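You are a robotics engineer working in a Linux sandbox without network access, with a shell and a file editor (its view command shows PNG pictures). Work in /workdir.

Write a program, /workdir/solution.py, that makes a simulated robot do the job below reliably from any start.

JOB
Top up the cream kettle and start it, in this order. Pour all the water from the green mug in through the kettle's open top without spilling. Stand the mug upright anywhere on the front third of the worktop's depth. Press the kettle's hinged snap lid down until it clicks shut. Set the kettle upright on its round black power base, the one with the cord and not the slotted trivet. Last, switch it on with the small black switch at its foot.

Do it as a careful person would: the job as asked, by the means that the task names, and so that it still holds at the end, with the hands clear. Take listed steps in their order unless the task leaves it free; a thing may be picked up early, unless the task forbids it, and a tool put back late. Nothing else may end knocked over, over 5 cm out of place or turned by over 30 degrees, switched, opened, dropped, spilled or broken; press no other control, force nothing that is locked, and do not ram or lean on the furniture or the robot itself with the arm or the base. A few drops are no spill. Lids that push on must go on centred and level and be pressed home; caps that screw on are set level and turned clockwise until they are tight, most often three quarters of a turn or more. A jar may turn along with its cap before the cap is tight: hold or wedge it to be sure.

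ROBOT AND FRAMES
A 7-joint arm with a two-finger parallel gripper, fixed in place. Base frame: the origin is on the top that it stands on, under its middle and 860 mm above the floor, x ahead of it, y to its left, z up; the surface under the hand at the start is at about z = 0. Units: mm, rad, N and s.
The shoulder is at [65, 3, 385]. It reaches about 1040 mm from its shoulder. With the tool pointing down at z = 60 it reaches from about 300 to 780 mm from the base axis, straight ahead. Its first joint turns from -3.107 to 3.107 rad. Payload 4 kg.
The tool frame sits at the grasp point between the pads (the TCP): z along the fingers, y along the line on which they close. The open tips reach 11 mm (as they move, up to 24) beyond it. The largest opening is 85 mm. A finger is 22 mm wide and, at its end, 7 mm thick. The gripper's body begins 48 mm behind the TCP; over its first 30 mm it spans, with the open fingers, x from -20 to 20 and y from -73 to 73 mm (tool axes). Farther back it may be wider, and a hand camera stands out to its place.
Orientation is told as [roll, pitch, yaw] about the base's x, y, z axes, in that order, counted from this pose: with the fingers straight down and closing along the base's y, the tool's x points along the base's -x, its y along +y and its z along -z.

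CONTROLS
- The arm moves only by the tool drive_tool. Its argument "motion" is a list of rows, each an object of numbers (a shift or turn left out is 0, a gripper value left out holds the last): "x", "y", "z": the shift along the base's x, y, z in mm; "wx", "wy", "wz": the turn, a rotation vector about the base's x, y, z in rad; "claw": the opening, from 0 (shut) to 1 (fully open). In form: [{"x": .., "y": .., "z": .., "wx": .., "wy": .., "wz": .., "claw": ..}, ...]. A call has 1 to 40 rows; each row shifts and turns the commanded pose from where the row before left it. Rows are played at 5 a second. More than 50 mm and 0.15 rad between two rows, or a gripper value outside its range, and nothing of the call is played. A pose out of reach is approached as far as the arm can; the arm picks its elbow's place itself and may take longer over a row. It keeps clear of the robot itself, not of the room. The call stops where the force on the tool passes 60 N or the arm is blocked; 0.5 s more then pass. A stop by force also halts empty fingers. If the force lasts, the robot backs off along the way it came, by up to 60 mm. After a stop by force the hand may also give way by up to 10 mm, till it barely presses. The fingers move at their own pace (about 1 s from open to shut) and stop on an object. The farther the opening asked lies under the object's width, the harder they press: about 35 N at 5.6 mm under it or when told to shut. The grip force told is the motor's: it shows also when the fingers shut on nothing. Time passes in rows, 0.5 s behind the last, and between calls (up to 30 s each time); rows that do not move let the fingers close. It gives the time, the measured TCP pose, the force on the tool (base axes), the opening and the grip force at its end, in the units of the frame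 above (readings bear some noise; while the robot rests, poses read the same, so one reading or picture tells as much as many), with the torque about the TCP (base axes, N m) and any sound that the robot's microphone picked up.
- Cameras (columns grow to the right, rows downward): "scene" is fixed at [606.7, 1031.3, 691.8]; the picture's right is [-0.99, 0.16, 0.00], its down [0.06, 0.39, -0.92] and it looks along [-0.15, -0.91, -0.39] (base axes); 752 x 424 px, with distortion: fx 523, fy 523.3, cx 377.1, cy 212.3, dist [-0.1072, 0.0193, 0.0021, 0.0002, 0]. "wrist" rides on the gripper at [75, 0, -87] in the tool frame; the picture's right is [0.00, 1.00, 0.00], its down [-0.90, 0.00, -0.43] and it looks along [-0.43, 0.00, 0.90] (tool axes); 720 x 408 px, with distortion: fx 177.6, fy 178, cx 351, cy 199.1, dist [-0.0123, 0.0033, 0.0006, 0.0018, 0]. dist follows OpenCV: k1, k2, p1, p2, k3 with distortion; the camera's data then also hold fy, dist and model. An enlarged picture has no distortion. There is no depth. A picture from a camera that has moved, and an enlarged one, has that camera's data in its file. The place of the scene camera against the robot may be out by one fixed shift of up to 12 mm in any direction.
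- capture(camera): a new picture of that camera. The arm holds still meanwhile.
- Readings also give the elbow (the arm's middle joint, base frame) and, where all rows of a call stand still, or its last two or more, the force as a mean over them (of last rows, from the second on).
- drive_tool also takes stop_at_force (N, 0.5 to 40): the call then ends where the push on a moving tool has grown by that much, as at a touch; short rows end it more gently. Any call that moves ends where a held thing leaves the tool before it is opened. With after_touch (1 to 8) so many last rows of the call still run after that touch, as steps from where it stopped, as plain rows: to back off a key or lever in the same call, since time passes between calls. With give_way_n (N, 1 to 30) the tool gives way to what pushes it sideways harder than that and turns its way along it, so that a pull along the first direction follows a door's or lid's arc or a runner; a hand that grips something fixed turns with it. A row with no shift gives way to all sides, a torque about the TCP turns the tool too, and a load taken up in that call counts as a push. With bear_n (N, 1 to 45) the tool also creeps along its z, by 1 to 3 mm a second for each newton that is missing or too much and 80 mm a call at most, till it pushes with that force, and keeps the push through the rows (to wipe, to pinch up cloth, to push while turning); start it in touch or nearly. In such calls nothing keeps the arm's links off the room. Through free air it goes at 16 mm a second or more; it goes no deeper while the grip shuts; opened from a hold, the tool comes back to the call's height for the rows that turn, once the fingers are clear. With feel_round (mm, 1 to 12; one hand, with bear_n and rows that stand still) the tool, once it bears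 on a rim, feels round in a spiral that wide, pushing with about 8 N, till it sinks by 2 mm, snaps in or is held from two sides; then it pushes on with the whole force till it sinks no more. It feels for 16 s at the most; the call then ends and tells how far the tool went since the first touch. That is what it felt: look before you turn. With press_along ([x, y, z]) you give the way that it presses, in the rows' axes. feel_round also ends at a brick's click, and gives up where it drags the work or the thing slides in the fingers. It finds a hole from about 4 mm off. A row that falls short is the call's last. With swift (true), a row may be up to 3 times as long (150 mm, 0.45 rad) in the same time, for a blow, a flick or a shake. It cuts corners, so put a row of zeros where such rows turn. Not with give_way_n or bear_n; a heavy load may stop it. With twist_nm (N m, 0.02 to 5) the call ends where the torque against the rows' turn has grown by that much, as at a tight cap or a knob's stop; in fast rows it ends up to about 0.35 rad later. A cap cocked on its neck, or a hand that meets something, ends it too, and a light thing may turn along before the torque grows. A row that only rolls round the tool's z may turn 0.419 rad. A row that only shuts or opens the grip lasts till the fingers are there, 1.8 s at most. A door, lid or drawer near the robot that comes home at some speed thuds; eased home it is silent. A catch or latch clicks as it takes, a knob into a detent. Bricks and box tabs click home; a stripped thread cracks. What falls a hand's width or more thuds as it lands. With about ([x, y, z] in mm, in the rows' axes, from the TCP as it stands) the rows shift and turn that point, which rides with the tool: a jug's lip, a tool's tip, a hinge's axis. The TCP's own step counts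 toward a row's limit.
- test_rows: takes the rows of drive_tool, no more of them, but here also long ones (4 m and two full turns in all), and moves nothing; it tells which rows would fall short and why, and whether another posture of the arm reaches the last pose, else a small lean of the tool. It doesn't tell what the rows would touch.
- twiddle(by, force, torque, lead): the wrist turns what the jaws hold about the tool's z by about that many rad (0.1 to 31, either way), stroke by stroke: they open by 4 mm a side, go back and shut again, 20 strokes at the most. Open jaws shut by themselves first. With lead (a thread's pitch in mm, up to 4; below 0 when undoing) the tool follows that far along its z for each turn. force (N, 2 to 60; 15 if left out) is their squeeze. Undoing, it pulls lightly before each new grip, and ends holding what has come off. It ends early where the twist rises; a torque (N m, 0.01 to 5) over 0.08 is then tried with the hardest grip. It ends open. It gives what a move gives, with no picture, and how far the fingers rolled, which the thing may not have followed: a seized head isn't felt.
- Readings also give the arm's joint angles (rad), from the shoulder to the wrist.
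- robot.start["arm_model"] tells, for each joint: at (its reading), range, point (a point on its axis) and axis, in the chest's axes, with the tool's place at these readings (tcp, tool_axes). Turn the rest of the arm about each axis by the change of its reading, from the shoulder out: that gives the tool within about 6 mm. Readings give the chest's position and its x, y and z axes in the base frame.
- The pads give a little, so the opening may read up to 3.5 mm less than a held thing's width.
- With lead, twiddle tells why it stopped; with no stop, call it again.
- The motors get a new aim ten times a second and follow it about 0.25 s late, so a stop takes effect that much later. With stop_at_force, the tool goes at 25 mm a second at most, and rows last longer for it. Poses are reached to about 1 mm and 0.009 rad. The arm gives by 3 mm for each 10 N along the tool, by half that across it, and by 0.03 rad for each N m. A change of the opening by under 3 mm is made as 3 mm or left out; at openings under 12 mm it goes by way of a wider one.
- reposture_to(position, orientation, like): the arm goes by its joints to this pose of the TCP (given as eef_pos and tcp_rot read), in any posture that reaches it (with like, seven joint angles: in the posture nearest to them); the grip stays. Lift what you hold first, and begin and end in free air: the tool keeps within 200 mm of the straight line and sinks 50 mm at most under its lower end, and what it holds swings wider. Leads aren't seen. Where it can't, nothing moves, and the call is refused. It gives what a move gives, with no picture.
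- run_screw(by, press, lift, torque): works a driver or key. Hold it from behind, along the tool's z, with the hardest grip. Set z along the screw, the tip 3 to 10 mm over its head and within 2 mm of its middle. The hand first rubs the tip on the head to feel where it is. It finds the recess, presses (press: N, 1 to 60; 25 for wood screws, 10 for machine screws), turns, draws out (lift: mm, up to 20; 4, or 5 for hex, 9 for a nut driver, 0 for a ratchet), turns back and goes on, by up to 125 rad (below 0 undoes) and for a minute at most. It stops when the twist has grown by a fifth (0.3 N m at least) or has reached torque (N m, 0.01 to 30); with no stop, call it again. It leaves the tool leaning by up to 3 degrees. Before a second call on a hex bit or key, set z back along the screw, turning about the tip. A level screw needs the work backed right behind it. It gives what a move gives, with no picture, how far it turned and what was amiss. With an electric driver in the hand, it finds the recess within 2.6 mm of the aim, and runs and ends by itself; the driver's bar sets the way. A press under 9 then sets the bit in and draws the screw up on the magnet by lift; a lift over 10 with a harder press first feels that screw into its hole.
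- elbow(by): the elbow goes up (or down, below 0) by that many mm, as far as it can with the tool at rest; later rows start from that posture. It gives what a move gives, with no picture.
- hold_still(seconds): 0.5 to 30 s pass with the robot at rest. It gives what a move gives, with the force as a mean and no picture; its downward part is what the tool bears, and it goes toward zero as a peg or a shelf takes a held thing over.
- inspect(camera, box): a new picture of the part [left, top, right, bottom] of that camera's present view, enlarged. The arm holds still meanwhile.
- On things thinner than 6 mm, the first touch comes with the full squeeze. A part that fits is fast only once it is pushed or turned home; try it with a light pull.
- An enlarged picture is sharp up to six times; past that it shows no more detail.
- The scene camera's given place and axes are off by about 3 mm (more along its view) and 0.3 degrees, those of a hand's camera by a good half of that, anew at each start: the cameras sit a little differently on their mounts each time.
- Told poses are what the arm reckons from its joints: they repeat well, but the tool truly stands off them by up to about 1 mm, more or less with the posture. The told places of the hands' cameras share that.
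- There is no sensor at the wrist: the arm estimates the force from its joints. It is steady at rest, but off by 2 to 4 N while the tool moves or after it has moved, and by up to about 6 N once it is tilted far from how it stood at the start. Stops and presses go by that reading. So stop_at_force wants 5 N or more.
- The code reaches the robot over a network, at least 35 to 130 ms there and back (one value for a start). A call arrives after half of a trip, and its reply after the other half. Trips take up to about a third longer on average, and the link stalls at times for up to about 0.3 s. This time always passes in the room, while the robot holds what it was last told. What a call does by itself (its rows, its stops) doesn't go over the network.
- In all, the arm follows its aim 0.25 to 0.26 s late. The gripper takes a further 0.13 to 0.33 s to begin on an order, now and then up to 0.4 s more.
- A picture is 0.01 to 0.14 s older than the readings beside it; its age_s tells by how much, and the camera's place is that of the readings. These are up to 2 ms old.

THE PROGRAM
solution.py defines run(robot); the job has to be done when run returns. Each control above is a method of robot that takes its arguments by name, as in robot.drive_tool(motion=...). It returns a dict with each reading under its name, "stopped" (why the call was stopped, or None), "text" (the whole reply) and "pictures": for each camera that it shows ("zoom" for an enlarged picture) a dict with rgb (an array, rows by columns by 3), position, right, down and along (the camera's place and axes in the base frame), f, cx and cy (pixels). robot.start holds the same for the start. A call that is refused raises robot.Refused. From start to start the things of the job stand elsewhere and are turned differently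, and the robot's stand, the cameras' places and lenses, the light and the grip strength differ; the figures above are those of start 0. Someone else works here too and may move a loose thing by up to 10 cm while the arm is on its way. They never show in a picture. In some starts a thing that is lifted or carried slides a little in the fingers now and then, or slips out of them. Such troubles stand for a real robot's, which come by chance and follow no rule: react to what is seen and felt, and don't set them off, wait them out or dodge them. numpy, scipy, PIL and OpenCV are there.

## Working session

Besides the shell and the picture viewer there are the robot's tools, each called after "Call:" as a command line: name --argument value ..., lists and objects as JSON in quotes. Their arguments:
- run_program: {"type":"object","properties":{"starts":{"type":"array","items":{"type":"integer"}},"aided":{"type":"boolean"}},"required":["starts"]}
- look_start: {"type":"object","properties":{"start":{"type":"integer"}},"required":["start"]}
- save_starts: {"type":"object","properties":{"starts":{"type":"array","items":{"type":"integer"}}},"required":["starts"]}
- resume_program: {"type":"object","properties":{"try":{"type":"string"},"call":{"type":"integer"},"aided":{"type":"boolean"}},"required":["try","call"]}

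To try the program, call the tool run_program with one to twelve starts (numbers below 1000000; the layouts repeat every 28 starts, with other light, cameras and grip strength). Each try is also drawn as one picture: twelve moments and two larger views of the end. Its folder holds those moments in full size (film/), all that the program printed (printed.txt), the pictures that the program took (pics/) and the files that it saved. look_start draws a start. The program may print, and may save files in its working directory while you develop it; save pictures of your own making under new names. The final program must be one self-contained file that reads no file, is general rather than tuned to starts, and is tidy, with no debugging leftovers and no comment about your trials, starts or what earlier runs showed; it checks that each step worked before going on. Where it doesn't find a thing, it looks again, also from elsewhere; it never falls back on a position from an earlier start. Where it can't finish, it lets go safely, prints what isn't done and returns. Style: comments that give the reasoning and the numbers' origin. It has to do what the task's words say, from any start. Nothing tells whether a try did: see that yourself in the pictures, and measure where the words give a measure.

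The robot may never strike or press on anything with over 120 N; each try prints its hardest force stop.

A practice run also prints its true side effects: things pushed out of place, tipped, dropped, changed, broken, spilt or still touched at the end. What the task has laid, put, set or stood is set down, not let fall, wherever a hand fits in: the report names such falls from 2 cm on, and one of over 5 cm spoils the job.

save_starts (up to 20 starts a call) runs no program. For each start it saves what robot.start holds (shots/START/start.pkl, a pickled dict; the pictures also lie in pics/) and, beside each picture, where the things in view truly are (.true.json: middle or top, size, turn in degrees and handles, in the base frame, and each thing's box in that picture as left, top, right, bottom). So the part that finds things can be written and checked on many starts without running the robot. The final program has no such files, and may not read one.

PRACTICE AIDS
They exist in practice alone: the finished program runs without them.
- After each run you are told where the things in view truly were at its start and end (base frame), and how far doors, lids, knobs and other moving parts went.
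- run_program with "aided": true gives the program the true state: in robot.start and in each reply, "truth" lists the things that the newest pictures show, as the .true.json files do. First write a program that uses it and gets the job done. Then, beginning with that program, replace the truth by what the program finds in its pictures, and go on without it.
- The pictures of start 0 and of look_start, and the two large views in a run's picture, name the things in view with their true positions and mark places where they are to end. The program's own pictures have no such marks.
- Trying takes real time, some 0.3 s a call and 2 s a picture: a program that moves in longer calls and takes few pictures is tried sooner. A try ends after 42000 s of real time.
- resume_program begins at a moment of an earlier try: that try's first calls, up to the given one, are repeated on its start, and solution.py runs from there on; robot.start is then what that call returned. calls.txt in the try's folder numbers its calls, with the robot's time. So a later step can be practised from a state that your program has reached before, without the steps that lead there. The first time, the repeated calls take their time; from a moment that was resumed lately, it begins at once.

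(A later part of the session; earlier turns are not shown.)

```bash
cd /workdir && ls && ls src dev runs | head -120 && wc -l src/*
```

```text
__pycache__
dev
pics
runs
shots
solution.py
src
start0
view
dev:
__pycache__
cal.py
cal2.py
cams.pkl
clean.sh
e1.py
e2.py
e3.py
e4.py
exp_base.py
f_models_param.py
fallback1.py
k1.py
k2.py
kin0.py
lib0.py
lk.py
load.py
log.py
looks.py
mk.sh
mont.py
par.json
par_base.json
par_kettle.json
par_mug.json
pr.sh
r0.py
r1.py
r2.py
r3.py
r4.py
r5.py
r6.py
r7.py
r8.py
src_topbar
src_v1
src_v2
stub.py
summ.py
t1.py
t10.py
t11.py
t12.py
t13.py
t14.py
t15.py
t16.py
t17.py
t18.py
t19.py
t2.py
t20.py
t21.py
t3.py
t4.py
t5.py
t6.py
t7.py
t8.py
t9.py
tru.py
truth.py
v1.py
v10.py
v11.py
v12.py
v13.py
v14.py
v15.py
v16.py
v17.py
v18.py
v19.py
v2.py
v3.py
v4.py
v5.py
v6.py
v7.py
v8.py
v9.py
vis0.py
vis1.py
x1.py
x2.py
x3.py
x_common.py

runs:
003_start3
004_start3
005_start14
006_start14
007_start20
008_start20
009_start11
009_start39
009_start67
011_start123
011_start151
011_start179
011_start207
011_start235
011_start95
013_start263
013_start291
013_start319
013_start347
013_start375
013_start403
016_start0
016_start3
017_start235
017_start3
017_start319
018_start3
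018_start319
  142 src/a_head.py
  224 src/b_shapes.py
  243 src/c_arm.py
  300 src/d_ways.py
   69 src/e_hand.py
   66 src/f_models.py
  387 src/g_eyes.py
  385 src/h_job.py
 1816 total
```

```bash
cd /workdir && cat src/a_head.py src/b_*.py
```

```text
"""Top up the kettle from the mug, shut its lid, set it on its base and switch it on.

The program finds the worktop's corner, the mug, the kettle and the base by fitting
their shapes to its pictures. For each step it lists many ways to do it, plays them
through on a model of the arm and the room, and takes the one with the most room to
spare. It looks again just before each touch and checks each step after it.

Units are mm, rad and N. A pose is a 4 x 4 matrix in the base frame; most functions
take stacks of poses or points, so that many ways are weighed at once.
"""
from collections import namedtuple
from contextlib import suppress
from functools import cache
from itertools import product

import cv2
import numpy as np
from scipy import ndimage
from scipy.sparse.csgraph import dijkstra
from scipy.spatial.transform import Rotation

EX, EY, UP = np.eye(3)
DEG = np.pi / 180
RANDOM = np.random.default_rng(0)


class Trouble(Exception):
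    """A step can't go on as it was planned."""


# ---------------------------------------------------------------- poses

def unit(v):
    v = np.asarray(v, float)
    return v / np.maximum(np.linalg.norm(v, axis=-1, keepdims=True), 1e-12)


def times(amount, v):
    """Vectors v scaled by a stack of amounts."""
    return np.asarray(amount, float)[..., None] * v


def heading(angle):
    return times(np.cos(angle), EX) + times(np.sin(angle), EY)


def wrapped(angle):
    return (angle + np.pi) % (2 * np.pi) - np.pi


def turned(v):
    """The matrix of a rotation vector (Rodrigues)."""
    v = np.asarray(v, float)
    half = np.linalg.norm(v, axis=-1)[..., None, None] / (2 * np.pi)
    k = np.cross(np.eye(3), v[..., None, :])
    return np.eye(3) + np.sinc(2 * half) * k + 0.5 * np.sinc(half) ** 2 * (k @ k)


def turn_vector(r):
    """The rotation vector of a matrix, for turns short of a half turn."""
    sine = (r - np.swapaxes(r, -1, -2))[..., [2, 0, 1], [1, 2, 0]] / 2
    cosine = (np.trace(r, axis1=-2, axis2=-1) - 1) / 2
    return times(np.arctan2(np.linalg.norm(sine, axis=-1), cosine), unit(sine))


def pose(place=(0, 0, 0), axes=np.eye(3)):
    place = np.asarray(place, float)
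    t = np.zeros(np.broadcast_shapes(place.shape[:-1], axes.shape[:-2]) + (4, 4))
    t[..., :3, :3], t[..., :3, 3], t[..., 3, 3] = axes, place, 1
    return t


def place_of(t):
    return t[..., :3, 3]


def yaw_of(t):
    return np.arctan2(t[..., 1, 0], t[..., 0, 0])


def tilt_of(t):
    return np.arccos(np.clip(t[..., 2, 2], -1, 1))


def inverse(t):
    back = np.swapaxes(t[..., :3, :3], -1, -2)
    return pose(-(back @ t[..., :3, 3:])[..., 0], back)


def carried(t, points):
    """Points (..., n, 3) of a frame t, told in the frame that t is told in."""
    return points @ np.swapaxes(t[..., :3, :3], -1, -2) + t[..., None, :3, 3]


def upright(place, yaw):
    return pose(place, turned(times(yaw, UP)))


def aimed(place, z, x):
    """A pose with its z along z and its x as near to x as can be."""
    z = unit(z)
    y = unit(np.cross(z, x))
    return pose(place, np.stack(np.broadcast_arrays(np.cross(y, z), y, z), -1))


def about(point, v):
    """The motion that turns by the rotation vector v about a point."""
    return pose(point, turned(v)) @ pose(-np.asarray(point, float))


def raised(t, by):
    return pose(times(by, UP)) @ t


def backed(t, by):
    """A tool pose drawn back along the fingers."""
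    return t @ pose(times(by, -UP))


def gap_between(a, b):
    """The shift and the turn that lead from pose a to pose b."""
    return (place_of(b) - place_of(a),
            turn_vector(b[..., :3, :3] @ np.swapaxes(a[..., :3, :3], -1, -2)))


def part_way(a, b, share):
    shift, turn = gap_between(a, b)
    return pose(place_of(a) + times(share, shift), turned(times(share, turn)) @ a[..., :3, :3])


def chain(*keys, steps=1):
    """Stacks of key poses joined to paths (ways, poses, 4, 4), in straight steps."""
    keys = np.broadcast_arrays(*[k.reshape(-1, 4, 4) for k in keys])
    path = [part_way(a, b, (i + 1) / steps) for a, b in zip(keys, keys[1:]) for i in range(steps)]
    return np.stack([keys[0]] + path, 1)


def choices(*options):
    """All combinations of the options, as one array for each."""
    return np.array(list(product(*options)), float).T


# ---------------------------------------------------------------- shapes
# The sizes of the things and the furniture were measured in enlarged pictures. A thing's
# frame is at the middle of its foot, with z up and x toward its handle.

MUG_RADIUS, MUG_HEIGHT = 39.0, 95.0
MUG_HANDLE = np.array([[38, 0, 78.7], [55, 0, 82], [69, 0, 72], [73, 0, 55], [67, 0, 37],
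                       [55, 0, 23.7], [38, 0, 21]])  # the middle line of its loop
MUG_HANDLE_RADIUS = 5.5

KETTLE_HEIGHT, KETTLE_FOOT, KETTLE_RIM = 196.0, 78.0, 62.0  # height, radii
KETTLE_HANDLE = np.array([[60, 0, 177.4], [101, 0, 180.3], [115.6, 0, 172.5], [121.8, 0, 157],
                          [127, 0, 71], [120.4, 0, 52], [106, 0, 41.7], [73, 0, 36]])
KETTLE_HANDLE_RADIUS = 12.0
SPOUT = np.array([[-54, 0, 170], [-69, 0, 188]], float)
HINGE = np.array([61.5, 0, 199])
LID_OPEN, LID_AJAR = 82 * DEG, 3 * DEG  # standing open; lying on its catch
LID_RADIUS, LID_FRONT = 61.0, -46.0  # a disc with its front cut off for the spout
KNOB, KNOB_RADIUS = np.array([-13, 0, 230.0]), 13.0  # the middle of its top, lid shut
SWITCH_YAW = -60 * DEG
SWITCH_PIVOT, SWITCH_TRAVEL = np.array([72, 0, 22.0]), 14 * DEG
PADDLE_MIDDLE, PADDLE_HALF = np.array([111.5, 0, 22]), np.array([14, 13, 4.0])
PRESS_POINT = np.array([115, 0, 26.0])

BASE_RADIUS, BASE_RIM, BASE_SEAT = 89.5, 23.0, 17.0  # radius, heights

# The room's frame is at the worktop's corner between its front edge and the side wall,
# with x along that edge toward the wall and y out to the front.
DEPTH = 750.0
CLUTTER, ROUND = 110.0, 35.0  # the height of the food behind the front third, and its rounding
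FLAT = 18.0  # the height of the board and the trivet
FAR = 5000.0
ROOM_BOXES = np.array([
    [[20, -FAR, -FAR], [FAR, FAR, FAR]],  # side wall
    [[-FAR, -FAR, -FAR], [FAR, -755, FAR]],  # back wall
    [[-FAR, -FAR, 540], [-340, -570, 700]],  # shelf with what stands on it
    [[-490, -FAR, 410], [-450, -600, 560]],  # its bracket
    [[-322, -FAR, 20], [-274, -714, 185]],  # plug and hanging cord
    [[-65, 135, 195], [FAR, 700, 250]],  # towel rail
    [[-160, 220, 650], [FAR, 360, 890]],  # lamp
    [[-FAR, -FAR, 0], [-1050, -400, 280]],  # bottles
], float)
UNSEEN = np.array([[-450, -300, 0], [0, 0, 310.0]])  # kept clear of till the kettle is found
STAND_BOXES = np.array([  # base frame
    [[-110, -135, 0], [135, 232, 102]],  # plate
    [[-102, 135, 0], [-22, 215, 760]],  # post
    [[-100, 120, 750], [25, 230, 910]],  # its head
], float)


def to_box(p, low, high):
    d = np.maximum(low - p, p - high)
    return np.linalg.norm(np.maximum(d, 0), axis=-1) + np.minimum(d.max(-1), 0)


def to_slab(side, z, low, high):
    """Distance to an upright solid, from the distance to its side and the height."""
    ends = np.maximum(low - z, z - high)
    return (np.hypot(np.maximum(side, 0), np.maximum(ends, 0))
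            + np.minimum(np.maximum(side, ends), 0))


def to_line(p, corners):
    best = np.inf
    for a, b in zip(corners, corners[1:]):
        share = np.clip((p - a) @ (b - a) / ((b - a) @ (b - a)), 0, 1)
        best = np.minimum(best, np.linalg.norm(p - a - times(share, b - a), axis=-1))
    return best


def ring(radius, z, count, middle=(0, 0, 0)):
    return radius * heading(np.arange(count) * 2 * np.pi / count) + z * UP + middle


def balls(points, radius):
    points = np.asarray(points, float).reshape(-1, 3)
    return np.column_stack([points, np.full(len(points), radius)])


def kettle_radius(z):
    return np.interp(z, [20, KETTLE_HEIGHT - 6], [KETTLE_FOOT, KETTLE_RIM])


def lid_frame(angle):
    return about(HINGE, times(angle, EY))


def switch_frame(angle=0.0):
    return upright((0, 0, 0), SWITCH_YAW) @ about(SWITCH_PIVOT, times(angle, EY))


def to_mug(p):
    body = to_slab(np.hypot(p[..., 0], p[..., 1]) - MUG_RADIUS, p[..., 2], 0, MUG_HEIGHT)
    return np.minimum(body, to_line(p, MUG_HANDLE) - MUG_HANDLE_RADIUS)


def to_lid(p, angle):
    p = carried(inverse(lid_frame(angle)), p)
    side = np.maximum(np.hypot(p[..., 0], p[..., 1]) - LID_RADIUS, LID_FRONT - p[..., 0])
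    dome = KETTLE_HEIGHT + 7 + np.clip(-0.3 * side, 0, 12)
    knob = np.hypot(p[..., 0] - KNOB[0], p[..., 1]) - KNOB_RADIUS
    return np.minimum(to_slab(side, p[..., 2], KETTLE_HEIGHT, dome),
                      to_slab(knob, p[..., 2], KNOB[2] - 11, KNOB[2]))


def to_kettle_body(p):
    side = np.hypot(p[..., 0], p[..., 1]) - kettle_radius(p[..., 2])
    return np.minimum.reduce([to_slab(side, p[..., 2], 0, KETTLE_HEIGHT), to_line(p, SPOUT) - 9,
                              to_line(p, KETTLE_HANDLE) - KETTLE_HANDLE_RADIUS])


def to_switch(p):
    p = carried(inverse(switch_frame()), p)
    return to_box(p, PADDLE_MIDDLE - PADDLE_HALF, PADDLE_MIDDLE + PADDLE_HALF)


# Balls (x, y, z, radius) that stand for a thing while it is carried.
MUG_BALLS = np.vstack([balls(ring(MUG_RADIUS - 5, z, 14), 5) for z in (4, 26, 48, 70, 91)]
                      + [balls(MUG_HANDLE, MUG_HANDLE_RADIUS)])
KETTLE_JUTS = np.vstack([  # handle and switch
    balls(KETTLE_HANDLE[1:-1], KETTLE_HANDLE_RADIUS),
    balls(carried(switch_frame(), PADDLE_MIDDLE + [[9, -9, 0], [9, 9, 0]]), 5)])
KETTLE_BALLS = np.vstack([balls(ring(kettle_radius(z) - 12, z, 12), 12) for z in (12, 100, 190)]
                         + [KETTLE_JUTS, balls(SPOUT, 9), balls(KNOB, 10)])

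FULL_OPENING = 85.0
FINGER_WIDTH = 22.0


def knuckle(opening):
    """(y, z) of a finger's joint: it swings on a link of 57.5 mm about (13, -77.5)."""
    y = opening / 2 + 7.7
    return np.array([y, -77.5 + np.sqrt(57.5 ** 2 - (y - 13) ** 2)])


def tip_reach(opening):
    """How far the tips stand beyond the TCP: 11 mm when open, 24 mm when shut."""
    return knuckle(opening)[1] + 44.5


def finger_balls(opening):
    joint = knuckle(opening)
    outer = joint + [18, -6.5]
    swing = np.arcsin((knuckle(FULL_OPENING)[0] - 13) / 57.5) - np.arcsin((joint[0] - 13) / 57.5)
    crank = np.array([30.6, -83.5]) + 31.7 * np.array([np.cos(swing - 0.12), np.sin(swing - 0.12)])
    parts = [(np.linspace([opening / 2 + 4, joint[1] + 11], [opening / 2 + 4, joint[1] + 40.5], 4),
              7, 4),  # pad
             ([joint + [1, 12], joint + [8, 2]], 6, 7),  # its back
             (np.linspace(joint, [13, -77.5], 4)[:3], 12.5, 7),  # inner link
             (np.linspace(outer, crank, 4), 7, 7)]  # outer link
    return np.vstack([balls([(sx * x, sy * y, z) for y, z in line], radius)
                      for line, x, radius in parts for sx in (-1, 1) for sy in (-1, 1)])


PALM_BALLS = np.vstack([
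    balls([(x, y, -58) for x in (-9, 9) for y in (-15, 0, 15)], 10),
    balls([(0, y, -78) for y in (-18, 18)], 21),
    balls([(0, 0, z) for z in (-112, -140, -170, -200, -235)], 42),  # the wrist's barrel
    balls([(-38, y, z) for y in (-10, 10) for z in (-90, -113)], 18),  # the box on its back
    balls([(82, 0, -99)], 24), balls([(56, 0, -116)], 11),  # camera and stalk
    balls([(57, y, -148) for y in (-25, 0, 25)], 27)])  # the housing behind them


def hand_balls(opening):
    return np.vstack([finger_balls(opening), PALM_BALLS])


def least_gap(distance, frames, parts):
    """How near balls that ride on each of the frames come to a shape."""
    return (distance(carried(frames, parts[..., :3])) - parts[..., 3]).min(-1)


class World:
    """Where things are known to be, and how far points are from them."""

    def __init__(self):
        self.room = self.mug = self.kettle = self.base = None
        self.lid = LID_OPEN
        self.tall = None  # a function: how far points are, sideways, from tall things near the base

    def but(self, **changes):
        other = World()
        other.__dict__.update(self.__dict__, **changes)
        return other

    def to_kettle(self, p, skip):
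        d = to_kettle_body(p)
        if "lid" not in skip:
            d = np.minimum(d, to_lid(p, self.lid))
        return d if "switch" in skip else np.minimum(d, to_switch(p))

    def to_clutter(self, p):
        """All behind the front third counts as taken, but for what was seen to be low."""
        side = carried(inverse(self.room), p)[..., 1] + DEPTH / 3
        low = to_slab(side, p[..., 2], -FAR, FLAT)
        if self.tall is not None:
            side = np.maximum(side, self.tall(p))
        return np.minimum(low, to_slab(side + ROUND, p[..., 2], -FAR, CLUTTER - ROUND) - ROUND)

    def distance(self, points, skip=()):
        p = points.reshape(-1, 3)
        d = np.full(len(p), 150.0)  # farther than this is all the same

        def meet(near, shape):
            d[near] = np.minimum(d[near], shape(p[near]))

        for boxes, at in ((STAND_BOXES, p), (ROOM_BOXES, carried(inverse(self.room), p))):
            for low, high in boxes:
                near = ((at > low - 150) & (at < high + 150)).all(-1)
                d[near] = np.minimum(d[near], to_box(at[near], low, high))
        if self.kettle is None:
            d = np.minimum(d, to_box(at, *UNSEEN))
        if "top" not in skip:
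            d = np.minimum(d, to_slab(at[:, 1], p[:, 2], -FAR, 0))
        if "clutter" not in skip:
            meet(p[:, 2] < CLUTTER + 150, self.to_clutter)
        for name, shape, reach in (("mug", to_mug, 180),
                                   ("kettle", lambda q: self.to_kettle(q, skip), 280)):
            frame = getattr(self, name)
            if frame is not None and name not in skip:
                near = np.linalg.norm(p - place_of(frame) - 0.5 * reach * UP, axis=-1) < reach
                meet(near, lambda q: shape(carried(inverse(frame), q)))
        return d.reshape(points.shape[:-1])
```

```bash
cd /workdir && cat src/c_arm.py src/d_ways.py
```

```text
# ---------------------------------------------------------------- the arm and its plans

# The weights (N) of upper arm, forearm and hand in an arm of this build, how many joints bear
# each, and what the motors hold (N mm) by this reckoning. Beyond that the arm sinks.
LINK_WEIGHTS, BORNE_BY = [23.0, 16.0, 21.0], np.array([3, 5, 7, 7])
STRENGTH = np.array([36.0] * 4 + [8.3] * 3) * 1000


class Arm:
    """Kinematics from the arm's own model, for stacks of joint angles."""

    def __init__(self, start):
        model = start["arm_model"]
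        chest = pose(start["chest position"], np.array(start["chest axes"]).T)
        self.at, self.limits = np.array(model["at"]), np.array(model["range"])
        self.points = carried(chest, np.array(model["point"]))
        self.axes = unit(np.array(model["axis"]) @ chest[:3, :3].T)
        x, _, z = np.array(model["tool_axes"])
        self.tool = chest @ aimed(model["tcp"], z, x)
        self.shoulder = self.points[1]
        elbow, wrist = self.points[3], self.points[5]
        self.reach = np.linalg.norm(elbow - self.shoulder) + np.linalg.norm(wrist - elbow)
        self.wrist = carried(inverse(self.tool), wrist[None])

    def forward(self, q):
        """The tool's pose, and a point on each joint's axis with that axis."""
        turns = turned(times(q - self.at, self.axes))
        r, shift, points, axes = np.eye(3), np.zeros(q.shape[:-1] + (3,)), [], []
        for i in range(7):
            points.append(r @ self.points[i] + shift)
            r = r @ turns[..., i, :, :]
            axes.append(r @ self.axes[i])
            shift = points[-1] - r @ self.points[i]
        return pose(shift, r) @ self.tool, np.stack(points, -2), np.stack(axes, -2)

    def solve(self, q, goal, rounds):
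        """Steps of least joint motion toward a pose, which is how the arm itself moves.
        Gives the angles and whether they reach the pose."""
        for i in range(rounds + 1):
            tool, points, axes = self.forward(q)
            shift, turn = gap_between(tool, goal)
            miss = np.concatenate([shift / 1000, turn], -1)
            if i == rounds:
                return q, np.abs(miss).max(-1) < 0.002
            j = np.concatenate([np.cross(axes, place_of(tool)[..., None, :] - points) / 1000,
                                axes], -1)
            gram = np.swapaxes(j, -1, -2) @ j + 1e-5 * np.eye(6)
            step = (j @ np.linalg.solve(gram, miss[..., None]))[..., 0]
            step /= np.maximum(1, np.abs(step).max(-1, keepdims=True) / 0.5)
            q = np.clip(q + step, *self.limits.T)

    def postures(self, goals):
        """One posture for each goal, from a random elbow-up guess."""
        wrist = carried(goals, self.wrist)[:, 0] - self.shoulder
        swing = RANDOM.uniform(-1.45, 1.45, len(goals))
        q = np.array([0, 0.6, 0, 1.4, 0, 0.8, 0]) + RANDOM.uniform(-1, 1, (len(goals), 7)) * [
            0, 0.3, 0, 0.3, 2.0, 1.0, 2.6]
        q[:, 1] += 0.35 * swing ** 2
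        q[:, 0], q[:, 2] = np.arctan2(wrist[:, 1], wrist[:, 0]) + 0.7 * swing, 1.2 * swing
        q, reached = self.solve(q, goals, 20)
        return q, reached & (q[:, 1] > -0.3)  # not those that reach over the back

    def spare_angle(self, q):
        return np.minimum(q - self.limits[:, 0], self.limits[:, 1] - q).min(-1)

    def in_reach(self, tools):
        """A quick test by the wrist's distance; the folded elbow leaves it 245 mm out."""
        d = np.linalg.norm(carried(tools, self.wrist)[..., 0, :] - self.shoulder, axis=-1)
        return (d < self.reach - 8) & (d > 255)

    def strain(self, q, weight, centre):
        """The largest share of its strength that a motor needs for the arm and a load."""
        tool, points, axes = self.forward(q)
        shoulder, elbow, wrist = (points[..., i, :] for i in (1, 3, 5))
        lumps = (shoulder + 0.57 * (elbow - shoulder), elbow + 0.6 * (wrist - elbow),
                 wrist + 146 * tool[..., :3, 2], centre)
        torque = sum(times(w, np.arange(7) < joints) * np.cross(lump[..., None, :] - points, axes)[..., 2]
                     for lump, w, joints in zip(lumps, LINK_WEIGHTS + [weight], BORNE_BY))
        return (np.abs(torque) / STRENGTH).max(-1)

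    def clearance(self, q, world):
        """How near the links come to the room, and the hand to the links."""
        tool, points, _ = self.forward(q)
        shoulder, elbow, wrist = (points[..., i, None, :] for i in (1, 3, 5))
        upper = shoulder + times(np.linspace(0, 1, 6), elbow - shoulder)
        fore = elbow + times(np.linspace(0.2, 1, 5), wrist - elbow)
        # The links are 90 mm thick; the housings of their joints stand out sideways.
        radii = np.array([55, 58, 65, 70, 62, 55, 50, 52, 60])
        room = (world.distance(np.concatenate([upper[..., 2:, :], fore], -2)) - radii).min(-1)
        column = self.shoulder - times([0, 80, 160, 240], UP)
        own = np.concatenate([upper[..., 1:4, :], np.broadcast_to(column, q.shape[:-1] + (4, 3))], -2)
        hand = carried(tool, np.array([[0, 0, 0], [0, 0, -70], [40, 0, -125], [0, 0, -220.0]]))
        apart = np.linalg.norm(hand[..., None, :] - own[..., None, :, :], axis=-1).min((-1, -2))
        return np.minimum(room, apart - 130)


# A stretch of a plan: paths of the tool (ways, poses, 4, 4), the fingers' opening, the
# clearance that it needs, what the hand may touch, and what it carries as (its balls, its
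# pose in the tool's frame for each way, what it may touch), and how much that weighs.
Leg = namedtuple("Leg", "path opening margin touch load weight", defaults=(15.0, (), None, 0.0))
Plan = namedtuple("Plan", "index paths posture cost")

ARM_MARGIN = 12.0
JOINT_MARGIN = 0.16  # nearer to a joint's end the arm leaves the path of least motion


def spare_room(arm, world, legs, strict=1.0):
    """For each way, the least clearance that hand and load have beyond each leg's margin.
    The legs' ends come first, since most ways fail there."""
    spare = np.where(np.all([arm.in_reach(leg.path).all(1) for leg in legs], 0), np.inf, -1)
    for part, leg in product((np.s_[-1:], np.s_[:-1]), legs[::-1]):
        live = spare > 0
        path = leg.path[live, part]
        if not path.size:
            continue
        room = least_gap(lambda p: world.distance(p, leg.touch), path, hand_balls(leg.opening))
        if leg.load:
            parts, held, touch = leg.load
            path = path @ np.broadcast_to(held, (len(live), 4, 4))[live, None]
            room = np.minimum(room, least_gap(lambda p: world.distance(p, touch), path, parts))
        spare[live] = np.minimum(spare[live], room.min(-1) - strict * leg.margin)
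    return spare


def arm_cost(arm, world, legs, ways, q, strict):
    """Follows these ways of the legs from the postures q. The cost grows as joints near their
    ends or their strength, as links near the room, and where joints must race; it is endless
    where a way can't be gone."""
    path = np.concatenate([leg.path for leg in legs], 1)[ways]
    cost = np.full(len(q), np.inf)
    live, angles = np.arange(len(q)), q[:, None]
    for i in range(path.shape[1]):
        q, fine = arm.solve(angles[:, -1], path[live, i], 3)
        fine &= (arm.spare_angle(q) > strict * JOINT_MARGIN) & (np.abs(q - angles[:, -1]).max(1) < 0.7)
        live, angles = live[fine], np.concatenate([angles, q[:, None]], 1)[fine]
        if not len(live):
            return cost
    joints = arm.spare_angle(angles).min(1)
    race = np.abs(np.diff(angles, axis=1)).max((1, 2))
    angles = angles[:, 1:]
    room = arm.clearance(angles, world).min(1)
    weight = np.concatenate([np.full(leg.path.shape[1], leg.weight) for leg in legs])
    loads = np.concatenate([leg.path @ leg.load[1][..., None, :, :] if leg.load else leg.path
                            for leg in legs], 1)
    strain = arm.strain(angles, weight, place_of(loads[ways[live]] @ pose(60 * UP)))
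    # A straight wrist whose hinge lies in the arm's plane is locked: to tip the tool a little
    # the whole elbow has to swing, and under a load that can overtax the shoulder.
    lock = np.maximum(0.7 - np.hypot(np.sin(angles[..., 5]), np.cos(angles[..., 4])), 0)
    strain, lock = strain.max(1), (lock * strain).max(1)
    cost[live] = np.where((room > ARM_MARGIN) & (strain < 1.04 - 0.04 * strict), 0, np.inf) + (
        2 * np.maximum(0.45 - joints, 0) + np.maximum(50 - room, 0) / 60 + 12 * lock ** 2
        + 2 * np.maximum(race - 0.4, 0) + np.maximum((strain - 0.88) / 0.11, 0) ** 2)
    return cost


def best_way(arm, world, ways, posture=None, near=None, patience=16):
    """The cheapest way that hand and arm can go, or None. `ways` are their costs and a
    function that gives the legs of some of them. The way begins in the given posture, or
    else in the one that suits it best, with a small preference for those near to `near`."""
    cost, legs_of = ways
    order = np.argsort(cost + RANDOM.uniform(0, 0.05, len(cost)))[:np.isfinite(cost).sum()]
    # Once the arm is on a way, half the margins will do, since things have been measured anew.
    best, strict, roomy = (None, 1, 10) if posture is None else (None, 0.5, 18)
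    while patience and len(order) and not (best and best.cost < cost[order[0]] + 0.2):
        pool, total = order[:0], np.zeros(0)
        while len(order) and len(pool) < 24:
            batch, order = order[:60], order[60:]
            room = spare_room(arm, world, legs_of(batch), strict)
            pool = np.r_[pool, batch[room > 0]]
            total = np.r_[total, (cost[batch] + np.maximum(1 - room / roomy, 0) ** 2 * roomy / 25)[room > 0]]
        if not len(pool):
            break
        patience -= 1
        legs = legs_of(pool)
        if posture is None:
            tried = np.repeat(np.arange(len(pool)), max(8, 200 // len(pool)))
            q, fine = arm.postures(legs[0].path[tried, 0])
        else:
            tried = np.arange(len(pool))
            q, fine = arm.solve(np.tile(posture, (len(pool), 1)), legs[0].path[:, 0], 6)
        tried, q = tried[fine], q[fine]
        total = total[tried] + arm_cost(arm, world, legs, tried, q, strict)
        if near is not None:
            total += 0.02 * np.abs(q - near).sum(1)
        if total.min(initial=np.inf) < (best.cost if best else np.inf):
            i = np.argmin(total)
            best = Plan(pool[tried[i]], [leg.path[tried[i]] for leg in legs], q[i], total[i])
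    return best


def find_route(arm, world, start, goal, opening):
    """Postures from start to goal with straight, clear joint moves between them. The stops
    to choose from are retreats from both ends, postures with the hand in the free air ahead,
    and random ones between those. A move is only checked once the shortest route wants it."""
    hand, ends = hand_balls(opening), np.array([start, goal])

    def room(q):
        return np.minimum(arm.clearance(q, world), least_gap(world.distance, arm.forward(q)[0], hand))

    def clear(a, b):
        q = np.linspace(a, b, 2 + int(np.abs(a - b).sum() / 0.04))
        # 30 mm to spare, but near the route's ends, which may be closer to things.
        need = (end_room[:, None] - 4 + 40 * np.abs(q - ends[:, None]).max(-1)).min(0)
        return (room(q) > np.minimum(need, 30)).all()

    end_room = room(ends)
    if clear(start, goal):
        return ends
    end, up, back = choices([0, 1], [0, 70, 150, 260, 380], [0, 60, 120])
    retreats = ends[end.astype(int)]
    retreats = arm.solve(retreats, raised(backed(arm.forward(retreats)[0], back), up), 8)[0]
    retreats = retreats[room(retreats) > end_room[end.astype(int)]]
    # With the upper arm upright, the first and third joints can unwind against each other.
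    shoulders = [(start[0] + by, 0, start[2] + by) for by in (-0.9, 0, 0.9)]
    ahead = np.array([[*shoulder, 1.45, q[4], np.clip(q[5], -1.4, 1.4), q[6]]
                      for shoulder in shoulders + [(0, 0, 0), (-0.5, 0.3, 0), (0.5, 0.3, 0)]
                      for q in (start, ends.mean(0), goal)])
    for spread in (0.2, 0.4, 0.7, 1.0):
        a, b = (group[RANDOM.integers(0, len(group), 400)]
                for group in (np.vstack([ends, retreats]), np.vstack([ends, ahead])))
        stops = a + RANDOM.uniform(0, 1, (400, 1)) * (b - a)
        stops += RANDOM.normal(size=stops.shape) * RANDOM.uniform(0, spread, (400, 1))
        stops = np.vstack([ahead, stops])
        fine = (arm.spare_angle(stops) > JOINT_MARGIN) & (room(stops) > 42)
        stops = np.vstack([ends, retreats, stops[fine][:80]])
        length = np.linalg.norm((stops[:, None] - stops) * [1, 1, 0.7, 0.8, 0.5, 0.6, 0.3], axis=-1)
        length = length ** 1.3 + 0.25
        passed = set()
        for _ in range(400):
            total, before = dijkstra(length, indices=0, return_predecessors=True)
            if np.isinf(total[1]):
                break
            route = [1]
            while route[0]:
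                route.insert(0, before[route[0]])
            for i, j in zip(route, route[1:]):
                if (i, j) not in passed and not clear(stops[i], stops[j]):
                    length[i, j] = length[j, i] = np.inf
                    break
                passed.add((i, j))
            else:
                return stops[route]
    raise Trouble("there is no clear route for the arm")
# ---------------------------------------------------------------- ways to do each step
# Each function gives the costs of many ways and a function that makes the legs of some.

STAND_OFF = 90.0  # the hand stops this far short of a thing and looks at it again
HOVER = 25.0  # a carried thing's last stop over the place where it is set down
OVER_LID, OVER_CLUTTER = 335.0, CLUTTER + 40  # carrying heights; the open lid's top is at 305
OPENING = {"mug": FULL_OPENING, "kettle": 46.0}  # 11 mm on each side of the kettle's handle
GRIP_WIDTH = {"mug": 2 * MUG_RADIUS, "kettle": 2 * KETTLE_HANDLE_RADIUS}
WEIGHT = {"mug": 6.0, "kettle": 15.0}  # with their water, as the arm feels them
CAMERA = np.array([75, 0, -87.0])  # the wrist camera's place in the tool's frame


def slanted(turn, dip):
    """The direction with this heading that points down by this angle."""
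    return times(np.cos(dip), heading(turn)) - times(np.sin(dip), UP)


def at_height(t, z):
    return raised(t, z - t[..., 2, 3])


def across(start, spot, swing, z, steps=9):
    """Paths of an upright thing at the height z to a spot, turning by swing on the way."""
    share = np.linspace(0, 1, steps)
    places = place_of(start) + times(share, (spot - place_of(start))[..., None, :])
    return at_height(upright(places, yaw_of(start) + swing[:, None] * share), z)


def swings(start, yaw, long_way):
    """The turn from a pose's yaw to another yaw, the short or the long way round."""
    swing = wrapped(yaw - yaw_of(start))
    return swing - long_way * np.sign(swing) * 2 * np.pi


def taking(grip, name):
    """The legs on which the open hand comes to a grip along its fingers."""
    return [Leg(chain(backed(grip, STAND_OFF)), OPENING[name]),
            Leg(chain(backed(grip, STAND_OFF / 2), grip), OPENING[name], 6, (name,))]


def leaving(grip, name):
    return [Leg(chain(grip, backed(grip, STAND_OFF), steps=2), OPENING[name], 6, (name,))]


def holding(path, grip, name, margin=10.0, on=None):
    """The leg on which the hand carries a thing along a path of that thing."""
    load = (MUG_BALLS if name == "mug" else KETTLE_BALLS, inverse(grip), (name, on))
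    return [Leg(path @ grip[..., None, :, :], GRIP_WIDTH[name] + 8 * (name == "kettle"), margin, (name,),
                load, 0.0 if on else WEIGHT[name])]


def view_ways(points, steep, chance):
    """Poses from which the wrist camera sees these points, the more `steep` the more from
    right above. The fingers leave it free from 20 degrees over their line to 30 under it."""
    middle = points.mean(0) * [1, 1, 0]
    toward = np.arctan2(middle[1], middle[0])
    short, aside, z, dip, roll = choices([0, 70, 140, 220, 300], [-100, 0, 100], [430, 510, 590],
                                         np.arange(45, 91, 15) * DEG, np.array([0, 90, -90, 180]) * DEG)
    eyes = carried(upright(middle, toward), np.column_stack([-short, aside, z]))
    cameras = aimed(eyes, slanted(toward, dip), heading(toward) + UP) @ upright((0, 0, 0), roll)
    x, y, far = np.moveaxis(carried(inverse(cameras), points), -1, 0)
    seen = (np.abs(np.arctan2(x, far) + 5 * DEG) < 25 * DEG) & (np.abs(y) < 1.5 * far)
    cost = (3 * (1 - seen.mean(1)) + steep * np.hypot(short, aside) / z + z / 1000 + 0.05 * np.abs(roll)
            + RANDOM.uniform(0, chance, len(z)))
    return cost, lambda i: [Leg(chain(cameras[i] @ pose(-CAMERA)), FULL_OPENING, 45)]


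def front_spots(world, away_from, apart):
    """Places along the middle of the front third, the better the farther from a thing."""
    x, y = choices(np.arange(-700, -160, 30), -DEPTH / 6 + np.array([-35, 0, 35]))
    spots = carried(world.room, np.column_stack([x, y, 0 * x]))
    crowded = np.maximum(apart - np.linalg.norm(spots - place_of(away_from), axis=1), 0)
    return spots, crowded / 150 + np.abs(y + DEPTH / 6) / 200


def mug_grips(turn, dip, z, short):
    """Tool poses in the mug's frame across its middle, if the mug leaves room for them."""
    grips = backed(aimed(times(z, UP), slanted(turn, dip), heading(turn) + UP), short)
    handle = least_gap(lambda p: to_line(p, MUG_HANDLE), grips, finger_balls(80)) - MUG_HANDLE_RADIUS
    return grips[np.minimum(least_gap(to_mug, grips, PALM_BALLS), handle) > 4.5]


# To pour, the hand comes almost level with the mug's handle beyond the fingertips. It holds
# the mug at half its height, 5 mm short of its axis so that the palm clears the rim.
# Where there is no room for that, it comes more steeply and has to hold it higher.
POUR_GRIPS = np.concatenate([
    mug_grips(*choices(np.arange(-50, 51, 10) * DEG, np.array([14, 22]) * DEG, [48], [5])),
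    mug_grips(*choices(np.r_[-50:51:20, 150:211:20] * DEG, np.array([36, 52]) * DEG, [64], [5]))])
TOP_GRIPS = mug_grips(*choices(np.r_[-45:46:15, 135:226:15] * DEG, np.array([55, 70, 85]) * DEG, [66], [0]))

# The lip's height over the kettle's rim at each tilt, so that the mug's wall and foot clear
# the rim by 15 mm. Water first runs back along the wall, so the lip starts past the middle.
POUR_TILT = np.array([0, 15, 30, 45, 60, 75, 90, 102, 114]) * DEG
POUR_HEIGHT = np.array([122, 118, 106, 88, 66, 44, 26, 20, 20])
POUR_AHEAD = np.array([10, 10, 12, 14, 14, 12, 7, 1, -5])


def pouring(middle, lip, toward):
    """The mug's poses as it tilts over the point of its rim at the angle `lip`."""
    middle, lip, toward = (np.asarray(v)[:, None] for v in (middle, lip, toward))
    where = middle + times(POUR_AHEAD, heading(toward)) + times(POUR_HEIGHT, UP)
    tilt = turned(times(POUR_TILT, heading(toward + np.pi / 2)))
    return (pose(where, tilt) @ upright((0, 0, 0), toward - lip)
            @ pose(-MUG_RADIUS * heading(lip) - MUG_HEIGHT * UP))


def pour_ways(world, mug, held=None):
    """From the mug's pose to the end of the pour. The open lid often forces the mug higher.
    Water that meets a finger or the handle is thrown about, so the lip keeps from both."""
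    grips = POUR_GRIPS if held is None else held[None]
    which, aside, toward, extra, shy = choices(
        range(len(grips)), np.arange(-52.5, 53, 15) * DEG, np.arange(0, 360, 10) * DEG,
        [5, 35, 65, 100, 115], [0, 8])
    which = which.astype(int)
    lip = wrapped(np.arctan2(grips[which, 1, 2], grips[which, 0, 2]) + aside)
    swing = swings(mug, toward - lip, 0)
    cost = (extra / 110 + shy / 40 + 0.6 * (aside / (60 * DEG)) ** 4 + 0.1 * np.abs(swing)
            + np.maximum(60 - np.abs(lip) / DEG, 0) / 50 + 0.5 * (grips[which, 2, 2] < -0.5))
    middle = carried(world.kettle, times(-shy, EX) + times(KETTLE_HEIGHT + extra, UP))

    def legs(i):
        grip, pour = grips[which[i]], pouring(middle[i], lip[i], toward[i])
        over = across(mug, place_of(pour[:, 0]), swing[i], OVER_LID)
        lift = taking(mug @ grip, "mug") + holding(
            chain(raised(mug, HOVER), over[:, 0], steps=4), grip, "mug")
        return (lift if held is None else []) + holding(over, grip, "mug") + holding(
            np.concatenate([chain(over[:, -1], pour[:, 0], steps=2), pour[:, 1:]], 1), grip, "mug", 12)

    return np.where(np.abs(lip) > 39 * DEG, cost, np.inf), legs


def down_ways(world, name, thing, grip, hold, here):
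    """From a thing's pose in the air to a place on the front third, and off it. The place is
    well away from the other thing, or, with `here`, right below if that is free."""
    spots, cost = front_spots(world, world.kettle if name == "mug" else world.mug, 380)
    if here and -DEPTH / 3 + 45 < place_of(inverse(world.room) @ thing)[1] < -45:
        spots, cost = np.vstack([spots, place_of(thing)]), np.r_[cost + 1, 0]
    which, swing, z = choices(range(len(spots)), np.arange(-240, 241, 15) * DEG,
                              np.unique(np.maximum(thing[2, 3], [HOVER, OVER_CLUTTER, OVER_LID])))
    which = which.astype(int)

    def legs(i):
        over = across(thing, spots[which[i]], swing[i], z[i, None], 13)
        down = chain(over[:, -1], at_height(over[:, -1], HOVER), steps=4)
        return (holding(chain(thing, over[:, 0], steps=3)[:, 1:], hold, name, 0, "top")
                + holding(over, hold, name, 5) + holding(down, hold, name, 5)
                + leaving(at_height(over[:, -1], 0) @ grip, name))

    return cost[which] + 0.08 * np.abs(swing) + (z - thing[2, 3]) / 200, legs


def shift_ways(world, name, goal):
    """To stand the mug or the kettle at a goal from where it can be taken for its step.
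    The mug is lifted from above; the kettle is drawn over the worktop."""
    thing = getattr(world, name)
    grips, costs, z = ((TOP_GRIPS, 1 + TOP_GRIPS[:, 2, 2], HOVER) if name == "mug"
                       else (DRAW_GRIPS, DRAW_COSTS, 0))
    which, long_way = choices(range(len(grips)), [0, 1]).astype(int)
    grip, swing = grips[which], swings(thing, yaw_of(goal), long_way)

    def legs(i):
        path = across(thing, place_of(goal), swing[i], z, 13)
        return (taking(thing @ grip[i], name) + holding(path[:, 1:], grip[i], name, 5, "top")
                + leaving(goal @ grip[i], name))

    return np.where(np.abs(swing) < 230 * DEG, costs[which] + 0.2 * np.abs(swing), np.inf), legs


def pointing(lean, toward, roll):
    """Poses of the shut hand, leaning to point toward a heading, that have the lowest part of
    the fingertips at the origin: the middle of their end, of an edge, or a corner."""
    tools = aimed((0, 0, 0), slanted(toward, np.pi / 2 - lean), heading(toward) + UP) @ upright((0, 0, 0), roll)
    corners = carried(tools, np.array([[x, y, tip_reach(0)] for x in (-10, 10) for y in (-6, 6)]))
    weight = np.exp(-corners[..., 2:] / 1.5)
    lowest = (weight * corners).sum(1) / weight.sum(1)
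    lowest[:, 2] = corners[..., 2].min(1)
    return pose(-lowest) @ tools


def pressing(spot, hands, touch):
    """The legs on which the fingertips come to a spot and straight down on it."""
    on = pose(spot) @ hands
    return [Leg(chain(backed(raised(on, 20), STAND_OFF)), 0), Leg(chain(raised(on, 20)), 0, 7),
            Leg(chain(raised(on, -4)), 0, 4, (touch,))]


def lid_ways(world):
    """The fingertips sweep the open lid over by its knob; a lid that lies on its catch they
    press straight down on its knob, since a push from the side would slide the kettle."""
    lean, toward, roll = choices(np.array([6, 18, 30, 42, 54]) * DEG, np.arange(0, 360, 20) * DEG,
                                 np.array([0, 90, -90]) * DEG)
    hands = pointing(lean, toward, roll)
    knob = carried(lid_frame(world.lid), KNOB[None])[0]
    behind, swept, knob = carried(world.kettle, knob + np.array([[42, 0, -4], [-50, 0, -4], [0, 0, 0]]))

    def legs(i):
        if world.lid < LID_OPEN / 2:
            return pressing(knob, hands[i], "lid")
        start = pose(behind) @ hands[i]
        return [Leg(chain(backed(start, STAND_OFF)), 0), Leg(chain(start), 0, 10),
                Leg(chain(pose(swept) @ hands[i]), 0, 10, ("lid",))]

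    return lean ** 2 + 0.15 * np.abs(roll), legs


def switch_ways(world):
    """The hand leans in from outside, so that it clears the kettle's body and handle."""
    lean, aside, roll = choices(np.array([12, 24, 36]) * DEG, np.arange(-60, 61, 30) * DEG,
                                np.array([0, 90, -90, 180]) * DEG)
    paddle = world.kettle @ switch_frame()
    hands = pointing(lean, yaw_of(paddle) + np.pi + aside, roll)
    return (lean ** 2 + 0.1 * np.abs(aside) + 0.15 * np.abs(roll),
            lambda i: pressing(carried(paddle, PRESS_POINT[None])[0], hands[i], "switch"))


def draw_grips():
    """Tool poses in the kettle's frame that pinch the top bar of its handle from above, and
    their costs. Those that lean over the lid or aside reach a handle by the wall. The knob is
    no hold, since a pull on it undoes the lid's catch."""
    dip, lean, side = choices(np.arange(55, 126, 10) * DEG, np.array([0, -18, 18, -36, 36]) * DEG, [-1, 1])
    grips = about([0, 0, 180], times(lean, EX)) @ aimed([98, 0, 184], slanted(0 * dip, dip), times(side, EX))
    lid = least_gap(lambda p: to_lid(p, 0), grips, hand_balls(OPENING["kettle"]))
    return grips[lid > 5], (1 + grips[:, 2, 2] + np.abs(lean))[lid > 5]


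def wrench_grips():
    """Tool poses in the kettle's frame with one finger inside the upright bar of the handle
    and one outside it. Pads on the bar's sides would let the 1.5 kg swing down between them;
    for the same reason the fingers lie square to the handle's plane. They dip but little,
    since a steep hand would bear the bar on its very tips."""
    side, dip = choices([-1, 1], np.array([12, 21, 30]) * DEG)
    return backed(aimed([125, 0, 124], slanted(side * 90 * DEG, dip), UP), -5)


def wedged(grips, angle):
    """Such grips, rolled so far that the pads' edges wedge the bar and bear the kettle level."""
    return grips @ upright((0, 0, 0), angle * np.sign(grips[..., 1, 2]))


def wedge_at(width):
    """That angle, from how far the bar has prised the pads apart."""
    angles = np.linspace(0, 50 * DEG, 26)
    return np.interp(width, GRIP_WIDTH["kettle"] / np.cos(angles) + FINGER_WIDTH * np.tan(angles), angles)


(DRAW_GRIPS, DRAW_COSTS), WRENCH_GRIPS = draw_grips(), wrench_grips()
BASE_YAWS = np.arange(0, 360, 5) * DEG


def base_yaw_costs(arm, world):
    """How well the kettle's handle and switch are clear, and the switch can be pressed, for
    each turn of the kettle on its base."""
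    costs = []
    for yaw in BASE_YAWS:
        there = world.but(kettle=upright(place_of(world.base) + BASE_SEAT * UP, yaw), lid=0)
        room = least_gap(lambda p: there.distance(p, ("kettle",)), there.kettle, KETTLE_JUTS)
        cost, legs = switch_ways(there)
        press = spare_room(arm, there, legs(np.arange(len(cost)))) if room > 5 else np.zeros(1)
        costs.append(2 / (1 + (press > 0).sum()) + 4 / room if (press > 0).any() else np.inf)
    return np.array(costs)


def kettle_ways(world, yaw_costs, kettle, grips, holds, taken=False):
    """From the kettle's pose to the base, and off its handle. `grips` are the hand's poses
    on the standing kettle, `holds` those on the hanging one."""
    which, yaw, long_way = choices(range(len(grips)), range(len(BASE_YAWS)), [0, 1]).astype(int)
    swing = swings(kettle, BASE_YAWS[yaw], long_way)
    dip = -np.arcsin(grips[which, 2, 2])
    cost = yaw_costs[yaw] + 0.1 * np.abs(swing) + 2 * np.maximum(dip - 21 * DEG, 0)
    # Where the base is close under the plug, the wide foot comes down in front of that.
    above = place_of(world.base) + OVER_CLUTTER * UP
    above += world.room[:3, 1] * np.clip(KETTLE_FOOT + 25 - world.distance(above, ("clutter", "kettle")), 0, 25)

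    def legs(i):
        grip, hold = grips[which[i]], holds[which[i]]
        over = across(kettle, above, swing[i], OVER_CLUTTER, 13)
        seated = upright(place_of(world.base) + BASE_SEAT * UP, BASE_YAWS[yaw[i]])
        lift = taking(kettle @ grip, "kettle") + holding(
            chain(raised(kettle, HOVER), over[:, 0], steps=2), hold, "kettle", 6)
        down = holding(chain(over[:, -1], raised(seated, 2 * HOVER), steps=2)[:, 1:], hold, "kettle", 4)
        return (([] if taken else lift) + holding(over, hold, "kettle", 6) + down
                + [Leg(chain(seated @ hold), OPENING["kettle"], 6, ("kettle",))]
                + leaving(seated @ grip, "kettle"))

    return np.where(np.abs(swing) < 260 * DEG, cost, np.inf), legs


def goals(world, name):
    """Where to stand a thing that can't be taken where it is, the likeliest first. The hand
    has most room for the mug from the open front, and for the kettle with its handle toward
    the arm; a handle that is by the wall may have to be turned to the back first."""
    other, best_out, yaws = ((world.kettle, 330, [-130, -90, -50]) if name == "mug"
                             else (world.mug, 600, [-150, -168, 175, -60]))
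    thing, (spots, cost) = getattr(world, name), front_spots(world, other, 330)
    cost += np.linalg.norm(spots - place_of(thing), axis=1) / 300
    cost += np.maximum(np.abs(np.linalg.norm(spots[:, :2] - [60, 0], axis=1) - best_out) - 40, 0) / 80
    which, yaw = choices(range(len(spots)), np.array(yaws) * DEG + yaw_of(world.room))
    cost = cost[which.astype(int)] + 0.15 * np.abs(swings(thing, yaw, 0))
    order = np.argsort(cost + RANDOM.uniform(0, 0.4, len(cost)))[:40]
    return upright(spots[which[order].astype(int)], yaw[order])
```

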